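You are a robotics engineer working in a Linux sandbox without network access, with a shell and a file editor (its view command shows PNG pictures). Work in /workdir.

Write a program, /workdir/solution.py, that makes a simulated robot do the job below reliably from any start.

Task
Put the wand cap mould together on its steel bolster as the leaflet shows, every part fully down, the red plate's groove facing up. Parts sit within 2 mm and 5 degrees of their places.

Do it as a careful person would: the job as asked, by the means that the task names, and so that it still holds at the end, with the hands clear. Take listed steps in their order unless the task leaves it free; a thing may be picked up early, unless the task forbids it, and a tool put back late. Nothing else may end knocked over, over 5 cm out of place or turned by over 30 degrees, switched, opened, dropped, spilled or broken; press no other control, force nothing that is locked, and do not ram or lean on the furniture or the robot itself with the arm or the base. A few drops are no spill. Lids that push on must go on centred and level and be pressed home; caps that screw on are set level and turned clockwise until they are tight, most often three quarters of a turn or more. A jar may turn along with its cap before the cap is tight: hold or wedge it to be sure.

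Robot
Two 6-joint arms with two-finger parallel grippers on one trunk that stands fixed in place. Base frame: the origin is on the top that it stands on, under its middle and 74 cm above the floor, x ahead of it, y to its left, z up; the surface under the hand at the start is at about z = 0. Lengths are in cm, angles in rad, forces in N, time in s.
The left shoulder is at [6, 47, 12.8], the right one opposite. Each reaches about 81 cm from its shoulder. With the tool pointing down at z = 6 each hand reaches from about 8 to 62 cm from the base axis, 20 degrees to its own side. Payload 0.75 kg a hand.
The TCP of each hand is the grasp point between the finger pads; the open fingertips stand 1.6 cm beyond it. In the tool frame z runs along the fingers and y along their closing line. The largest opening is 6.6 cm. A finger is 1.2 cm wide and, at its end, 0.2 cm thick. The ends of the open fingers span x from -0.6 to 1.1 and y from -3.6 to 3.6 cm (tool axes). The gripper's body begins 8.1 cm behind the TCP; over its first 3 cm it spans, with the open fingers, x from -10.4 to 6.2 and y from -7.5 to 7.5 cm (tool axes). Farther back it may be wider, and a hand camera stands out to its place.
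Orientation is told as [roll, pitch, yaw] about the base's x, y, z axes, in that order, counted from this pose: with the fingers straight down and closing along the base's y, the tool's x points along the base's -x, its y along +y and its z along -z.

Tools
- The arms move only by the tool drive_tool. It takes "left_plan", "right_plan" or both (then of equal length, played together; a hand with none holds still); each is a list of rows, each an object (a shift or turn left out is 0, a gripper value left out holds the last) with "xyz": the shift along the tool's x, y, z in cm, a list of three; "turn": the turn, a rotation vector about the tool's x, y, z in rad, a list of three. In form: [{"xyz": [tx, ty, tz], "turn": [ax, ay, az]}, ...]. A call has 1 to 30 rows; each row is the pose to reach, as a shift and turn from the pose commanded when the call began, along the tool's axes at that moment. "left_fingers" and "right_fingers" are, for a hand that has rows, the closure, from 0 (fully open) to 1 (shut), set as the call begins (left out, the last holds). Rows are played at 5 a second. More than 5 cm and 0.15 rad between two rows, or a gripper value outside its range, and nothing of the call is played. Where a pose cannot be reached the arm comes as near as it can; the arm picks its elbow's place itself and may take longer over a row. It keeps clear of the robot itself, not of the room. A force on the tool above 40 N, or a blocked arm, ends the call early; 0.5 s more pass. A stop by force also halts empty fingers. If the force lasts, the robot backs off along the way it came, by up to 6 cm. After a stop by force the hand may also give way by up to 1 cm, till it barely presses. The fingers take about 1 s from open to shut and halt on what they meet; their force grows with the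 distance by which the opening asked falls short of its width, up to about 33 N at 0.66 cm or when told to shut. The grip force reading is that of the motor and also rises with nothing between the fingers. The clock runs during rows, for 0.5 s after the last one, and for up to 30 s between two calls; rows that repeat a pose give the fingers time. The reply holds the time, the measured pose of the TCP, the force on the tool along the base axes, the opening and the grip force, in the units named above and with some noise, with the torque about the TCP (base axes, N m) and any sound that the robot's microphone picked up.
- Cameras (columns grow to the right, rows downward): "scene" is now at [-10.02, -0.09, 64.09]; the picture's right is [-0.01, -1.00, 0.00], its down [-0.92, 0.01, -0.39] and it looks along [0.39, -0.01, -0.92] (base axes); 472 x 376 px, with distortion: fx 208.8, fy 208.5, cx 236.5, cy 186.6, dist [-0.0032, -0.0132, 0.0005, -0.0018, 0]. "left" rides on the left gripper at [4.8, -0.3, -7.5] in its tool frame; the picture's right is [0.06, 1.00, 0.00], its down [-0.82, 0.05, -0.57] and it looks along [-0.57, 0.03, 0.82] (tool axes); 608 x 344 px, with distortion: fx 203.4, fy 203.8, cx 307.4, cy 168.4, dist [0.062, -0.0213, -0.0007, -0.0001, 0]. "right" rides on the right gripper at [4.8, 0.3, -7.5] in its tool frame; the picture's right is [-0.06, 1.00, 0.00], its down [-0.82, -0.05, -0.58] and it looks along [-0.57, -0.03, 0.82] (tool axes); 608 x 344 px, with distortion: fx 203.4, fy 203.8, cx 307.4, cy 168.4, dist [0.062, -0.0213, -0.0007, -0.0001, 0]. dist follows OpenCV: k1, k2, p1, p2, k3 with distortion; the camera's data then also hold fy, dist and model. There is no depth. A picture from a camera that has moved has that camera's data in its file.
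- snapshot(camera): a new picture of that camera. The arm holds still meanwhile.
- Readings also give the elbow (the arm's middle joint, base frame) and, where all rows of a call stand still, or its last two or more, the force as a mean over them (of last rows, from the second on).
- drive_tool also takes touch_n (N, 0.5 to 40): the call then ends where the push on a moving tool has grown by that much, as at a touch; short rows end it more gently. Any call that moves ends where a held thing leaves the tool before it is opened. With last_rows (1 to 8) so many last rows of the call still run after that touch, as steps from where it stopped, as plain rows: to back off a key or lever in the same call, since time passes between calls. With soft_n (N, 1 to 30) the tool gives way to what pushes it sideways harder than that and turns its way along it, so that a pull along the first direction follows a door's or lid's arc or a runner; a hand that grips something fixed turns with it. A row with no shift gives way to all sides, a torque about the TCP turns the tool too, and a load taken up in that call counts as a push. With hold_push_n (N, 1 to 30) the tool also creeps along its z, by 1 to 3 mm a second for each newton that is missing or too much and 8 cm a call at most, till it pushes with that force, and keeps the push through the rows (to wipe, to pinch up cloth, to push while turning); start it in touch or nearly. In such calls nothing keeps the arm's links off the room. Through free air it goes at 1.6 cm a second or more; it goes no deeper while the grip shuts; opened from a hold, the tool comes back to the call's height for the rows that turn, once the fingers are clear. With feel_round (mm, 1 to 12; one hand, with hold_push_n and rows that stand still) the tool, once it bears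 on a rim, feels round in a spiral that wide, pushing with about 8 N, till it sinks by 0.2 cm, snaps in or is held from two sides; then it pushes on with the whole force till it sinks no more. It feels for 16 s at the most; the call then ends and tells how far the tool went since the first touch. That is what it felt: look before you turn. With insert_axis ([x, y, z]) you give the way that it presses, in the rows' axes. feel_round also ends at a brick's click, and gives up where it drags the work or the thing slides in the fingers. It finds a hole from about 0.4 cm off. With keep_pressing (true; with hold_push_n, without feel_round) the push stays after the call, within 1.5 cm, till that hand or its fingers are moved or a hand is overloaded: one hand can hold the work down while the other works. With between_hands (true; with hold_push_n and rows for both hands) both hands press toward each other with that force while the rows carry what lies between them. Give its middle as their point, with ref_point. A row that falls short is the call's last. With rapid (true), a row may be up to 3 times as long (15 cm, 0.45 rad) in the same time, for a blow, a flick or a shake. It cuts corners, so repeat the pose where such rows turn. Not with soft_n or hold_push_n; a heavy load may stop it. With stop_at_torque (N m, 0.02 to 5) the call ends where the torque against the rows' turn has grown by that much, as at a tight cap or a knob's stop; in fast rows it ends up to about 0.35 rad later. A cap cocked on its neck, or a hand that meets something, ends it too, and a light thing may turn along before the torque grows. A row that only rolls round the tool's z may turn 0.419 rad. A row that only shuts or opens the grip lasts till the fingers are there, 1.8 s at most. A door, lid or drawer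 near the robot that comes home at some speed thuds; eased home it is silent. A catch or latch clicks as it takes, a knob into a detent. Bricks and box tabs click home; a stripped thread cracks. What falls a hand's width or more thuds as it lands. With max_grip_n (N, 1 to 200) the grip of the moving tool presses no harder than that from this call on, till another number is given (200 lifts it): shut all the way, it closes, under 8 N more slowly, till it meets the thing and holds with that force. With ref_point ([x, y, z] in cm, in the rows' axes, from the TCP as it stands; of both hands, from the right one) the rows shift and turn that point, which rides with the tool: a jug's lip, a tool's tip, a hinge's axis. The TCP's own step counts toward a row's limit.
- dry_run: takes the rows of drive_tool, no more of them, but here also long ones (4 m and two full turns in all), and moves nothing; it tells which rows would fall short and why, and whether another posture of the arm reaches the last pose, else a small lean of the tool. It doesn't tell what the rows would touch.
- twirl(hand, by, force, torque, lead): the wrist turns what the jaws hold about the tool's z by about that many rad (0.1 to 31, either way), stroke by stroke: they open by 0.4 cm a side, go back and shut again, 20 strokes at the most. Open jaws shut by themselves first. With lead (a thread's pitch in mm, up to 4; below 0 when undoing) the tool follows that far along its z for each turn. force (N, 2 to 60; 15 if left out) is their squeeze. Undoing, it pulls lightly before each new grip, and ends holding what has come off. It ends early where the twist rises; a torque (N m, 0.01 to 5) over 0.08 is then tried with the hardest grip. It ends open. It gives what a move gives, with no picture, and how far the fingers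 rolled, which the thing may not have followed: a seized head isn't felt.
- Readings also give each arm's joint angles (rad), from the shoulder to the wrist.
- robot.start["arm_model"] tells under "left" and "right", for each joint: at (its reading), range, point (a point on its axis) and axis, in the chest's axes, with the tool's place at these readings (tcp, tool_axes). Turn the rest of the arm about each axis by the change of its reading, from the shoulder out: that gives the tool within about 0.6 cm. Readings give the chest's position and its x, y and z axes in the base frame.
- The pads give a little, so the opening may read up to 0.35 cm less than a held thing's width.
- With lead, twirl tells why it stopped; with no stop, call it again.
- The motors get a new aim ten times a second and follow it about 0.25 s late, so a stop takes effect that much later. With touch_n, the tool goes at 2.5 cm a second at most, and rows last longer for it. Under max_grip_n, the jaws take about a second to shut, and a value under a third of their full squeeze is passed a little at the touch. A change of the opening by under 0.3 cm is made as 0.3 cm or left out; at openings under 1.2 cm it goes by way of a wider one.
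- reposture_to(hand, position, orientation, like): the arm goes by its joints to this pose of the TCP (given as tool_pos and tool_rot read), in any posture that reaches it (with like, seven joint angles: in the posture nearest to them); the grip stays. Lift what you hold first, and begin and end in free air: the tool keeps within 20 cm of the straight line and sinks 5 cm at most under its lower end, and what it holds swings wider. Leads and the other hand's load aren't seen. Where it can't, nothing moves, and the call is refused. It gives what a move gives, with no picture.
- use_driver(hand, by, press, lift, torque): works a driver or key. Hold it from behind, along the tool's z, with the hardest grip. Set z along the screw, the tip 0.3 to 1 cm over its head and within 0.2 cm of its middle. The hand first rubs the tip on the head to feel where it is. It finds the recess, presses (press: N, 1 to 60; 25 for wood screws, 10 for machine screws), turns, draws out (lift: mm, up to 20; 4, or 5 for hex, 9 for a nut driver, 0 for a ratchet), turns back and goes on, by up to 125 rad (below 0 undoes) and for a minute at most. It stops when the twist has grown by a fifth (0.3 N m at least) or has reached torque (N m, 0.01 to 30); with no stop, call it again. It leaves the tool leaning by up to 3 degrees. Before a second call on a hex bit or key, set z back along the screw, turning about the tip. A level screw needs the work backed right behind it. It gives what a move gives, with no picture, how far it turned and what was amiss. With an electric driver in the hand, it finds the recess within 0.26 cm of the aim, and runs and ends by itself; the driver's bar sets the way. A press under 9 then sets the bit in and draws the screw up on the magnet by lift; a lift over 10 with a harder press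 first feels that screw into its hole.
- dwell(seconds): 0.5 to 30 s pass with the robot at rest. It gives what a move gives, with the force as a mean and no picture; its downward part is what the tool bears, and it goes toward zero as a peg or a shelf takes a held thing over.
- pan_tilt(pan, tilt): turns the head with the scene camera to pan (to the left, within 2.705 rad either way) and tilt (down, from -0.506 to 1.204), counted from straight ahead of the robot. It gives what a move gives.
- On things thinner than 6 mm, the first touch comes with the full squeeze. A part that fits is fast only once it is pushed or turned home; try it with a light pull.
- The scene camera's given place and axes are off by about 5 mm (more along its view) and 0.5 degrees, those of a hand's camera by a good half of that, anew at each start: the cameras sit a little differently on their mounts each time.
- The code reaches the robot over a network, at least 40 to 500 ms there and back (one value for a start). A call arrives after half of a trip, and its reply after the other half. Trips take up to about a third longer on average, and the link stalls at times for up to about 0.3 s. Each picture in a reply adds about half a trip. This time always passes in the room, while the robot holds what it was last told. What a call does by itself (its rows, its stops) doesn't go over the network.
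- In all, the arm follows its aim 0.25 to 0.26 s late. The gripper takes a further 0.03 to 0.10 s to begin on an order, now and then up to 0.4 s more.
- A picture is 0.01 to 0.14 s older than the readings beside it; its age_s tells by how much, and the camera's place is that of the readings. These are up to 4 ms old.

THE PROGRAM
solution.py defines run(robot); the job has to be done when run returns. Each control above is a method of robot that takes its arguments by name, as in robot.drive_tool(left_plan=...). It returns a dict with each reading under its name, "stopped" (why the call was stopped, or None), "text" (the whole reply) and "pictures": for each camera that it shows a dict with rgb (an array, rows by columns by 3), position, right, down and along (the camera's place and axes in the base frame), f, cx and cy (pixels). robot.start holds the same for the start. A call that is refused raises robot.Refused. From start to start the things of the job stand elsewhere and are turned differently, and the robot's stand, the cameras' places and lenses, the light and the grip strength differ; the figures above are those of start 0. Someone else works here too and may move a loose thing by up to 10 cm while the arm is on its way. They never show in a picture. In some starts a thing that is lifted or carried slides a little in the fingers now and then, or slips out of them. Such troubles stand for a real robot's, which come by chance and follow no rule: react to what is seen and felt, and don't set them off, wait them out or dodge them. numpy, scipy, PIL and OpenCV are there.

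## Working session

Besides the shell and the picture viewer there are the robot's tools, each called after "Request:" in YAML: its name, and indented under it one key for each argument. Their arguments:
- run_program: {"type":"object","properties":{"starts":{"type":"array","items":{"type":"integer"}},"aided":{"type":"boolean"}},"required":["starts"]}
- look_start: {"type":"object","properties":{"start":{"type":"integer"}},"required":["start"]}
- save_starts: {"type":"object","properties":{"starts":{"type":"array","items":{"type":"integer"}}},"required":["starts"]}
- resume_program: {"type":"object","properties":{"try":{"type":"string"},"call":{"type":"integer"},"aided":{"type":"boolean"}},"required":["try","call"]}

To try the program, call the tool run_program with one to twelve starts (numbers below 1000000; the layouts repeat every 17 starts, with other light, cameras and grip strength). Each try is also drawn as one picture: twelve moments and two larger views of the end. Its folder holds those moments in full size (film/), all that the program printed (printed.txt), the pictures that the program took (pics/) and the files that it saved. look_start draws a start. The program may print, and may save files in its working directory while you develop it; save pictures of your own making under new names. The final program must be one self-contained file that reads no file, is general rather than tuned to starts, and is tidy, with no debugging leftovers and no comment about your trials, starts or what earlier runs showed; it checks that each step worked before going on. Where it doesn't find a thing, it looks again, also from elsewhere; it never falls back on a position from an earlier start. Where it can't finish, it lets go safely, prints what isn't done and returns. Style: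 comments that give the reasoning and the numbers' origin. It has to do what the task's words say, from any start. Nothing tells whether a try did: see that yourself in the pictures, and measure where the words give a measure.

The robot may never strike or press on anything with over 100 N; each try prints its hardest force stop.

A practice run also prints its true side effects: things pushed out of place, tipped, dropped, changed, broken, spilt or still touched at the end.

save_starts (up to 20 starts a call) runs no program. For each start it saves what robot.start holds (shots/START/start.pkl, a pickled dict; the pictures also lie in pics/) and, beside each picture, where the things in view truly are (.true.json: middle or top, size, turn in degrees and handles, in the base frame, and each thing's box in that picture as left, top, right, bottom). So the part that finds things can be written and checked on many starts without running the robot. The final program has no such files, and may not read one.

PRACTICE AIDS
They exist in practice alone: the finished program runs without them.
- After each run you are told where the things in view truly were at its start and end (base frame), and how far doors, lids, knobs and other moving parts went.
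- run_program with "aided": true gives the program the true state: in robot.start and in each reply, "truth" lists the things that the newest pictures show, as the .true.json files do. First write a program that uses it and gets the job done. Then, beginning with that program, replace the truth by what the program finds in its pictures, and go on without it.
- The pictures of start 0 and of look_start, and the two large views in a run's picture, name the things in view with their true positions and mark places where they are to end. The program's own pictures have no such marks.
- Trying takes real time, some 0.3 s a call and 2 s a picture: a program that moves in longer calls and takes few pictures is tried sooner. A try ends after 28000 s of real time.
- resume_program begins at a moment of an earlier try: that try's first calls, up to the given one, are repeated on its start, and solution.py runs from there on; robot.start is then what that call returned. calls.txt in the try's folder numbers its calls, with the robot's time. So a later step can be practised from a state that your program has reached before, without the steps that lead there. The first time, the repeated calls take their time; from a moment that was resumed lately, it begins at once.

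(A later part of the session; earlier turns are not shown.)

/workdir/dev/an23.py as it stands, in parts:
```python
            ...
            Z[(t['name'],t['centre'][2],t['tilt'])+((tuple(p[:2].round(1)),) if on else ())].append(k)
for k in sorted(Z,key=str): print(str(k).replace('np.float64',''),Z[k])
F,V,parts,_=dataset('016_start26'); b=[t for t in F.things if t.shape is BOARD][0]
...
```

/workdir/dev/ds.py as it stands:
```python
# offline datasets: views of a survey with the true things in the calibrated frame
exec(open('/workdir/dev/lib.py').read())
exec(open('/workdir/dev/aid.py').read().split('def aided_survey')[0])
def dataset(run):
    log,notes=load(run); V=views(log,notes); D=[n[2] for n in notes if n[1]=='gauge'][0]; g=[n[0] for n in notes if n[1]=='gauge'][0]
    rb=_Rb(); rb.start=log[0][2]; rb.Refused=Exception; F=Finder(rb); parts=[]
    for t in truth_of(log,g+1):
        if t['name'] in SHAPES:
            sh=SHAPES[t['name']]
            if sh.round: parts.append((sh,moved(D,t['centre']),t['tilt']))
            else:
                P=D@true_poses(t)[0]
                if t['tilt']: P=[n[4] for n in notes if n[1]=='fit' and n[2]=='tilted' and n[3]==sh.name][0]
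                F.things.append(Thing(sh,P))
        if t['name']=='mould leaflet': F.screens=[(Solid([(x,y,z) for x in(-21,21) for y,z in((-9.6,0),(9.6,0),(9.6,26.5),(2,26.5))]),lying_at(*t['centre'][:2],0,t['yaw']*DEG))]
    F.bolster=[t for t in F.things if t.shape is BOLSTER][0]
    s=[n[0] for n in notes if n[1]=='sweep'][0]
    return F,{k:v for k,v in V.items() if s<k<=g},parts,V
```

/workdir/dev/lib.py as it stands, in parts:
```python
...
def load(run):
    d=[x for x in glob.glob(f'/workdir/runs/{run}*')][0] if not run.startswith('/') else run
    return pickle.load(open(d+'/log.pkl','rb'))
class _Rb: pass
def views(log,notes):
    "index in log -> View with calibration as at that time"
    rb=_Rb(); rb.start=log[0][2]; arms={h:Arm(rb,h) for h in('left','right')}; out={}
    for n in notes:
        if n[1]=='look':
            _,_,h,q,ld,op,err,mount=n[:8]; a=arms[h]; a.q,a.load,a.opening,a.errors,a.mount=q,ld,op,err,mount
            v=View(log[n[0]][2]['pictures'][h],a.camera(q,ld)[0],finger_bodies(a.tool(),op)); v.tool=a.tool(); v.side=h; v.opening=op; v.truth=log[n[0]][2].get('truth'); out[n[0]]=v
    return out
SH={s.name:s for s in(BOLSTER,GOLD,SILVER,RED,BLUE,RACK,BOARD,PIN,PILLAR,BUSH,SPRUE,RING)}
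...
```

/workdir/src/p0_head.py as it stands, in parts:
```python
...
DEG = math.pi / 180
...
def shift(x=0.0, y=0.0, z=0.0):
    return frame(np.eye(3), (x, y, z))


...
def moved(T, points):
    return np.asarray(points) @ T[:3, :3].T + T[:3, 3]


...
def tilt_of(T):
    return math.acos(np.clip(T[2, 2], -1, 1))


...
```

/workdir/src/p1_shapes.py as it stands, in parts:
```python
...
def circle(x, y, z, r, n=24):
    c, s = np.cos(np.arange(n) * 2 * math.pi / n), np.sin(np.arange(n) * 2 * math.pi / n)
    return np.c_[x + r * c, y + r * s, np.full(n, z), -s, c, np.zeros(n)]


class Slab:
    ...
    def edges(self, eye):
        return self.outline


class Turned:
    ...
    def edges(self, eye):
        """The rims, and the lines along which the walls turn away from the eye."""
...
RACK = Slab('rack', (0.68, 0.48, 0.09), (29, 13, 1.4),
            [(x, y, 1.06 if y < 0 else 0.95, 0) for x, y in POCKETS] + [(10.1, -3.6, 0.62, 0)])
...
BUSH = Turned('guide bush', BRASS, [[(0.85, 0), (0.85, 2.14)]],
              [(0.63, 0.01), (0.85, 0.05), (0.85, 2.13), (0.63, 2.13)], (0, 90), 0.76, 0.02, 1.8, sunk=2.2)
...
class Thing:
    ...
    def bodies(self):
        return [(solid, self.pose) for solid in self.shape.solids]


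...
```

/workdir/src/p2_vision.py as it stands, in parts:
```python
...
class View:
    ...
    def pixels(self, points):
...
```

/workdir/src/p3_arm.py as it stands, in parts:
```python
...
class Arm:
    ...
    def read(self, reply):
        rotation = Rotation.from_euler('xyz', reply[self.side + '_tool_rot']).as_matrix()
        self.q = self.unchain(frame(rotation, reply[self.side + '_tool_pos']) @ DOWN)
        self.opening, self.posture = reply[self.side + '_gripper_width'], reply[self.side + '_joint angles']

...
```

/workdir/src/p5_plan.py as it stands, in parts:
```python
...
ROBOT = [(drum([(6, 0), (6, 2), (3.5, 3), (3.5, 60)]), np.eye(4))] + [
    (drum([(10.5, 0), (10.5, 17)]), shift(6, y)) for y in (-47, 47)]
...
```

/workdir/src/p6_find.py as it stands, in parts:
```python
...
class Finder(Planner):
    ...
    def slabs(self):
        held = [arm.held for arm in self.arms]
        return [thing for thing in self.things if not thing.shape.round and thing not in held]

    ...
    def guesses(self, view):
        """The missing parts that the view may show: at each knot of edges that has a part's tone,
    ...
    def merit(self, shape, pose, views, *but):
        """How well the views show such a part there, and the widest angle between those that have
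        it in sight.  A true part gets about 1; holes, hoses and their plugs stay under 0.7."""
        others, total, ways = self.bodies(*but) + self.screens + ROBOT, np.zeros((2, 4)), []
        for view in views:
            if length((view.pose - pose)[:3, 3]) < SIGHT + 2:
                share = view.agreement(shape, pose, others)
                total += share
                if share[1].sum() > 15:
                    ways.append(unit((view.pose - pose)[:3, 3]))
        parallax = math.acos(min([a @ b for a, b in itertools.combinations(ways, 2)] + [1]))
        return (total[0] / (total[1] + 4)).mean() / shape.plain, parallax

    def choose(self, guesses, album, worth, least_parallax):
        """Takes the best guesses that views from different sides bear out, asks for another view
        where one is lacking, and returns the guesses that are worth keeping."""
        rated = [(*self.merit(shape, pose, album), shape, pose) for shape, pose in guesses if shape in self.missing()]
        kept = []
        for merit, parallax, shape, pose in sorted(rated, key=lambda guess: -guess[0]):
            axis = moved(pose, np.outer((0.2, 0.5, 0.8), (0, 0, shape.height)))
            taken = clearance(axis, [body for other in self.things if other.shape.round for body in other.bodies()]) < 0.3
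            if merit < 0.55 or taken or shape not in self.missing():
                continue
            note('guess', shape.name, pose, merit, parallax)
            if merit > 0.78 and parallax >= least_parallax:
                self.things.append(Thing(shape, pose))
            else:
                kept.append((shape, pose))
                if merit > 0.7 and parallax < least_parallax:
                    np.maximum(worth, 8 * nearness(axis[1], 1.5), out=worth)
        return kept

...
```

View /workdir/view/a.png

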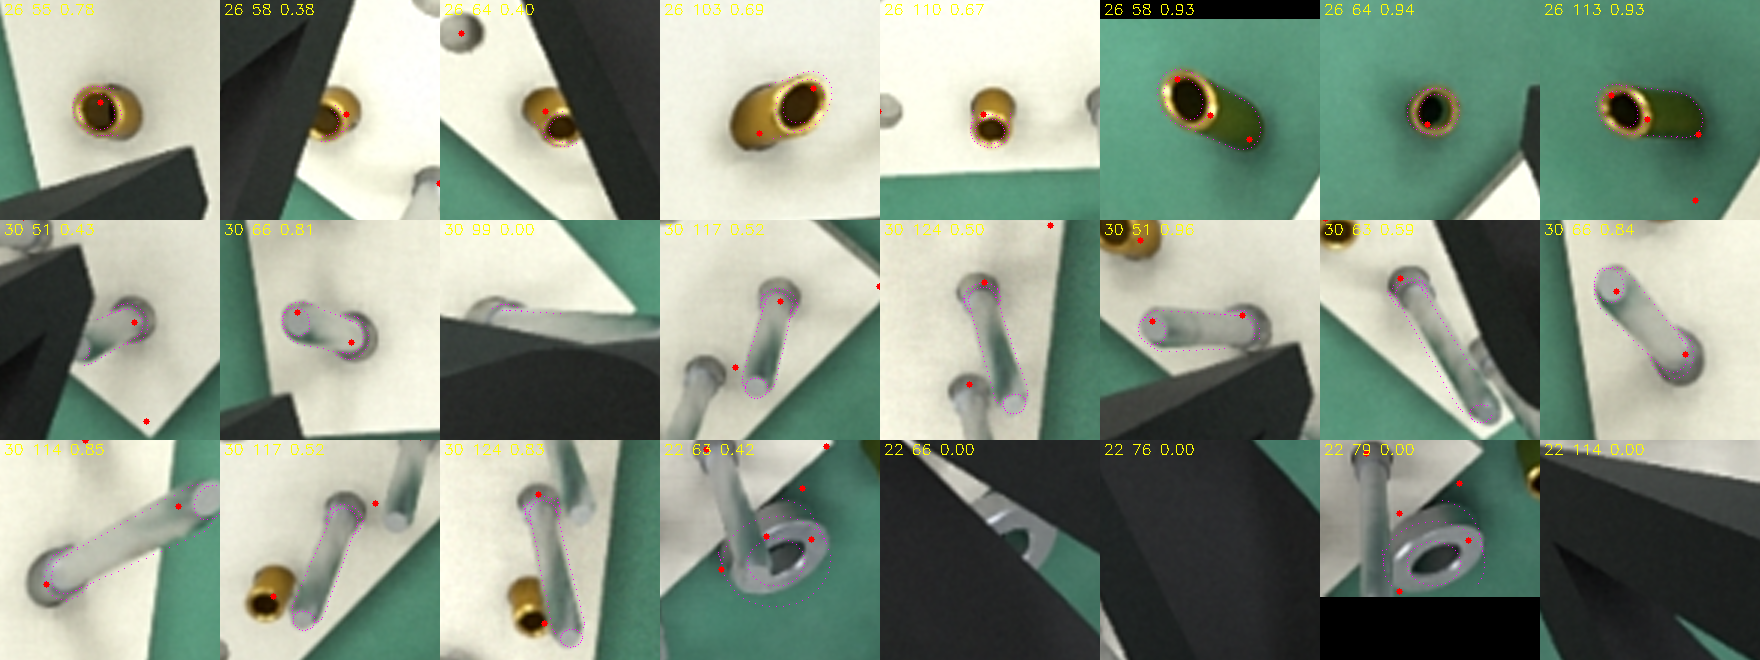

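```bash
cd /workdir && python - <<'E'
p='/workdir/src/p6_find.py'; s=open(p).read()
s=s.replace('''        others, total, ways = self.bodies(*but) + self.screens + ROBOT, np.zeros((2, 4)), []
''','''        racks = [thing for thing in self.things if thing.shape is RACK]     # its pockets show what stands in them
        others, total, ways = self.bodies(*but, *racks) + self.screens + ROBOT, np.zeros((2, 4)), []
''')
s=s.replace("key=lambda guess: -guess[0]):","key=lambda guess: 0.1 * tilt_of(guess[3]) - guess[0]):      # upright is likelier")
open(p,'w').write(s)
E
export OMP_NUM_THREADS=1; (python dev/an27.py 016_start28 016_start22 016_start24 & python dev/an27.py 016_start26 016_start29 016_start30; wait) | grep -v '^     '
cat > dev/an29.py <<'E'
# merit and support in the close views of the aided job
exec(open('/workdir/dev/ds.py').read())
for run in('015_start1','015_start10'):
    log,notes=load(run); V=views(log,notes); rb=_Rb(); rb.start=log[0][2]; F=Finder(rb); out={}
    for n in notes:
        if n[1]=='fit' and n[2] in('pre','grip','seat') and SH[n[3]].round:
            v=V[max(k for k in V if k<=n[0])]; sh=SH[n[3]]
            out.setdefault((n[2],n[3]),[]).append('%.2f/%.2f'%(F.merit(sh,n[4],[v])[0],F.merit(sh,shift(3.3,-2.8)@n[4],[v])[0]))
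    for k in sorted(out): print(k,' '.join(out[k]))
E
python dev/an29.py
```

```text
016_start28 14 / 19 views 23s missing [] 
   cpin d0.1 t0/0 m1.02/0.6>1.07 | cpin d0.1 t0/0 m0.91/0.7>1.01 | guiush d0.1 t0/0 m0.85/0.6>1.05 | cpin d0.2 t94/95 m0.91/0.5>0.96 | guiush d0.1 t0/0 m1.01/0.7>1.12 | sprush d0.1 t0/0 m0.92/1.0>1.02 | idelar d0.0 t0/0 m0.95/0.7>1.05 | idelar d0.3 t0/0 m0.97/1.0>1.08 | atiing d0.2 t36/34 m0.93/0.6>0.94 | cpin d0.2 t0/0 m1.06/0.5>1.06
016_start26 17 / 17 views 25s missing [] 
   cpin d0.1 t0/0 m1.05/0.7>1.06 | cpin d0.2 t0/0 m1.04/0.8>1.06 | cpin d0.1 t0/0 m0.98/0.6>0.98 | atiing d0.2 t30/25 m0.91/0.8>0.98 | guiush d0.4 t90/0 m0.81/0.8>0.69 | sprush d0.1 t0/0 m0.97/0.9>1.03 | guiush d0.1 t0/0 m0.91/0.8>0.96 | idelar d0.1 t0/0 m1.13/0.8>1.11 | idelar d0.1 t0/0 m0.94/0.8>1.00 | cpin d0.1 t0/0 m1.01/0.4>1.01
016_start29 18 / 18 views 30s missing [] 
   idelar d0.2 t0/0 m1.07/0.6>0.90 | cpin d0.2 t0/0 m0.95/0.7>1.10 | sprush d0.2 t0/0 m0.86/0.6>1.02 | idelar d0.2 t0/0 m1.02/1.1>0.99 | guiush d0.1 t0/0 m0.87/1.2>0.96 | cpin d0.3 t95/95 m0.91/0.6>0.93 | cpin d0.3 t0/0 m1.05/0.7>1.10 | cpin d0.1 t0/0 m0.95/0.5>1.06 | atiing d0.2 t2/0 m1.16/0.8>1.16 | guiush d0.2 t0/0 m0.93/0.0>0.93
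016_start22 14 / 14 views 38s missing ['locating ring'] 
   guiush d0.2 t0/0 m0.85/0.5>0.97 | cpin d0.4 t0/0 m0.82/0.6>1.02 | cpin d0.4 t0/0 m1.03/0.8>1.05 | cpin d0.2 t0/0 m0.93/0.8>0.93 | cpin d0.4 t0/0 m0.97/0.6>1.02 | idelar d0.2 t0/0 m1.05/1.0>1.02 | idelar d0.3 t0/0 m1.03/1.2>1.03 | guiush d0.1 t0/0 m1.00/0.2>1.00 | sprush d0.5 t0/0 m0.95/0.4>0.95
   not found locating ring [ 42.091 -16.211   1.3  ] 19
016_start24 16 / 16 views 36s missing ['core pin'] 
   idelar d0.2 t0/0 m1.01/0.6>1.00 | guiush d0.1 t0/0 m0.92/1.2>1.01 | idelar d0.2 t0/0 m1.05/0.7>1.05 | cpin d0.2 t0/0 m1.00/0.6>0.95 | sprush d0.3 t0/0 m0.92/0.8>0.98 | atiing d0.3 t11/10 m1.15/0.5>1.15 | cpin d0.3 t0/0 m1.07/1.0>1.08 | cpin d0.1 t0/0 m0.95/0.5>0.95 | guiush d0.2 t0/0 m1.07/0.4>1.07
   not found core pin [41.956  0.557  2.3  ] 0
016_start30 20 / 20 views 51s missing [] 
   guiush d0.2 t0/0 m0.97/1.3>1.00 | atiing d0.4 t1/0 m0.82/1.3>0.87 | idelar d0.1 t0/0 m1.02/1.0>1.09 | cpin d0.2 t0/0 m0.96/1.0>1.04 | cpin d0.1 t0/0 m1.01/1.2>1.01 | guiush d0.4 t0/0 m1.10/0.8>1.15 | cpin d0.5 t0/0 m1.07/0.8>1.07 | cpin d0.4 t0/0 m1.07/0.6>1.10 | sprush d0.3 t0/0 m1.03/0.8>1.07 | idelar d0.1 t0/0 m0.94/0.5>0.94
('grip', 'core pin') 0.95/0.00 0.72/0.00 0.81/0.09 0.76/0.00 0.94/0.03 0.68/0.14 0.93/0.00 0.67/0.00
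('grip', 'guide bush') 0.82/0.14 0.74/0.00 0.82/0.00 0.72/0.17
('grip', 'guide pillar') 0.92/0.13 0.94/0.00 0.98/0.24 0.87/-0.05
('grip', 'locating ring') 0.53/0.01 0.64/-0.00
('grip', 'sprue bush') 0.72/0.00 0.69/0.00
('pre', 'core pin') 0.85/0.03 1.00/0.00 0.91/-0.01 0.97/0.09 0.88/0.03 0.95/0.18 0.87/0.04 0.89/0.10
('pre', 'guide bush') 0.93/-0.04 0.91/0.02 0.92/0.09 0.87/0.00
('pre', 'guide pillar') 1.04/0.01 1.05/-0.06 1.17/-0.14 1.10/-0.04
('pre', 'locating ring') 0.94/-0.06 0.73/0.02
('pre', 'sprue bush') 0.91/0.08 0.86/0.00
('seat', 'core pin') 0.69/0.15 0.67/0.07 0.77/0.15 0.72/0.12
('seat', 'guide bush') 0.39/-0.01 0.33/0.15
('seat', 'guide pillar') 0.81/0.08 0.72/0.26
('seat', 'locating ring') 0.72/-0.10
('seat', 'sprue bush') 0.93/0.11
('grip', 'core pin') 0.99/0.24 0.77/0.00 0.94/0.00 0.76/0.00 0.91/0.10 0.84/0.00 0.75/0.00 0.98/0.02 0.64/0.00
('grip', 'guide bush') 0.91/0.00 0.86/0.00 0.68/0.00 0.57/-0.14
('grip', 'guide pillar') 0.86/-0.07 0.73/0.00 0.66/0.00 0.71/0.00 1.17/0.21 0.84/0.29
('grip', 'locating ring') 0.59/0.06 0.69/0.06
('grip', 'sprue bush') 0.75/0.00 0.77/-0.06
('pre', 'core pin') 0.84/0.02 0.89/0.08 0.95/0.07 1.03/-0.03 0.95/0.12 1.03/0.27 0.98/0.02 0.95/0.11
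('pre', 'guide bush') 0.97/0.02 0.96/0.05 0.89/0.04 0.81/0.00
('pre', 'guide pillar') 0.94/0.00 1.12/-0.04 1.07/-0.12 1.05/-0.03
('pre', 'locating ring') 0.83/-0.05 0.59/-0.00
('pre', 'sprue bush') 0.90/0.03 0.83/0.00
('seat', 'core pin') 0.70/0.01 0.88/0.19 0.90/0.25 0.78/0.17
('seat', 'guide bush') 0.53/0.03 0.22/0.10
('seat', 'guide pillar') 0.83/0.07 0.80/0.12
('seat', 'locating ring') 0.88/-0.06
('seat', 'sprue bush') 0.88/0.00
```

```bash
cd /workdir && cat > dev/an30.py <<'E'
exec(open('/workdir/dev/ds.py').read())
F,V,parts,_=dataset('016_start26'); print([c for s,c,t in parts if s is BUSH])
for k,view in list(V.items())[:5]:
    for thing in F.slabs():
        for x, y in view.pixels(moved(thing.pose, view.edges(thing.shape, thing.pose, F.bodies(thing))[:, :3])): cv2.circle(view.explained, (round(x), round(y)), 2, 1, -1)
for k,view in list(V.items())[:5]:
    for sh,P in F.guesses(view):
        if sh is BUSH: print(k,P[:3,3],'%.0f'%(tilt_of(P)/DEG),F.merit(sh,P,[view]),F.merit(sh,P,list(V.values())[:5]))
E
OMP_NUM_THREADS=1 python dev/an30.py | sed 's/np.float64//g'
```

```text
[array([ 32.239, -24.739,   1.7  ]), array([ 26.378, -43.683,   1.1  ])]
55 [ 32.229 -24.687   0.605] 0 ((0.7779476703162091), 0.0) ((0.9068478551149323), 0.8061918058114622)
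55 [ 32.046 -23.368   2.286] 90 ((0.5079212839578665), 0.0) ((0.49006325208696017), 1.595315594574628)
58 [ 26.313 -43.566  -0.018] 0 ((0.9558509999344518), 0.0) ((1.0669843952554348), 0.8550287741120671)
58 [ 26.826 -44.822   0.821] 90 ((0.8431070031344006), 0.0) ((0.6935876880807699), 0.8531699690048078)
58 [ 26.313 -43.566  -0.018] 0 ((0.9558509999344518), 0.0) ((1.0669843952554348), 0.8550287741120671)
58 [ 26.826 -44.822   0.821] 90 ((0.8431070031344006), 0.0) ((0.6935876880807699), 0.8531699690048078)
58 [ 32.393 -24.693   0.599] 0 ((0.4185536670161701), 0.0) ((0.8971651483778811), 0.8053291598280464)
58 [ 31.733 -26.118   2.255] 90 ((0.3051326063938409), 0.0) ((0.5905398842202928), 0.9045148714446191)
61 [ 26.42  -43.683  -0.009] 0 ((0.0), 0.0) ((1.0507612262107024), 0.8530873130829466)
61 [ 26.886 -44.906   0.855] 90 ((0.33910144923598823), 0.0) ((0.7260496888572128), 0.85220696363057)
64 [ 26.407 -43.686   0.012] 0 ((0.9274800936327094), 0.0) ((1.0591811211880073), 0.8536158736006679)
64 [ 26.993 -43.009   0.842] 90 ((0.5367622293715628), 0.0) ((0.4905451461054286), 0.8822034712199421)
64 [ 32.087 -24.714   0.596] 0 ((0.4890515833254772), 0.0) ((0.8787903285835832), 0.8070572392896166)
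64 [ 32.196 -25.836   2.274] 90 ((0.32943630528566675), 0.0) ((0.5456955465939144), 0.8977890207713547)
68 [23.326 22.167  2.447] 90 ((0.17400185840895155), 0.0) ((0.17400185840895155), 0.0)
68 [20.831 15.854  1.647] 90 ((0.2071771842715331), 0.0) ((0.2071771842715331), 0.0)
68 [24.233 15.449  1.596] 0 ((0.4291014188523557), 0.0) ((0.4291014188523557), 0.0)
68 [27.41  15.785  1.651] 90 ((0.2808195849823707), 0.0) ((0.2808195849823707), 0.0)
68 [35.321 15.386  4.716] 90 ((0.2757353314439107), 0.0) ((0.2757353314439107), 0.0)
68 [35.329 15.39   4.721] 90 ((0.2643578135776447), 0.0) ((0.2643578135776447), 0.0)
```

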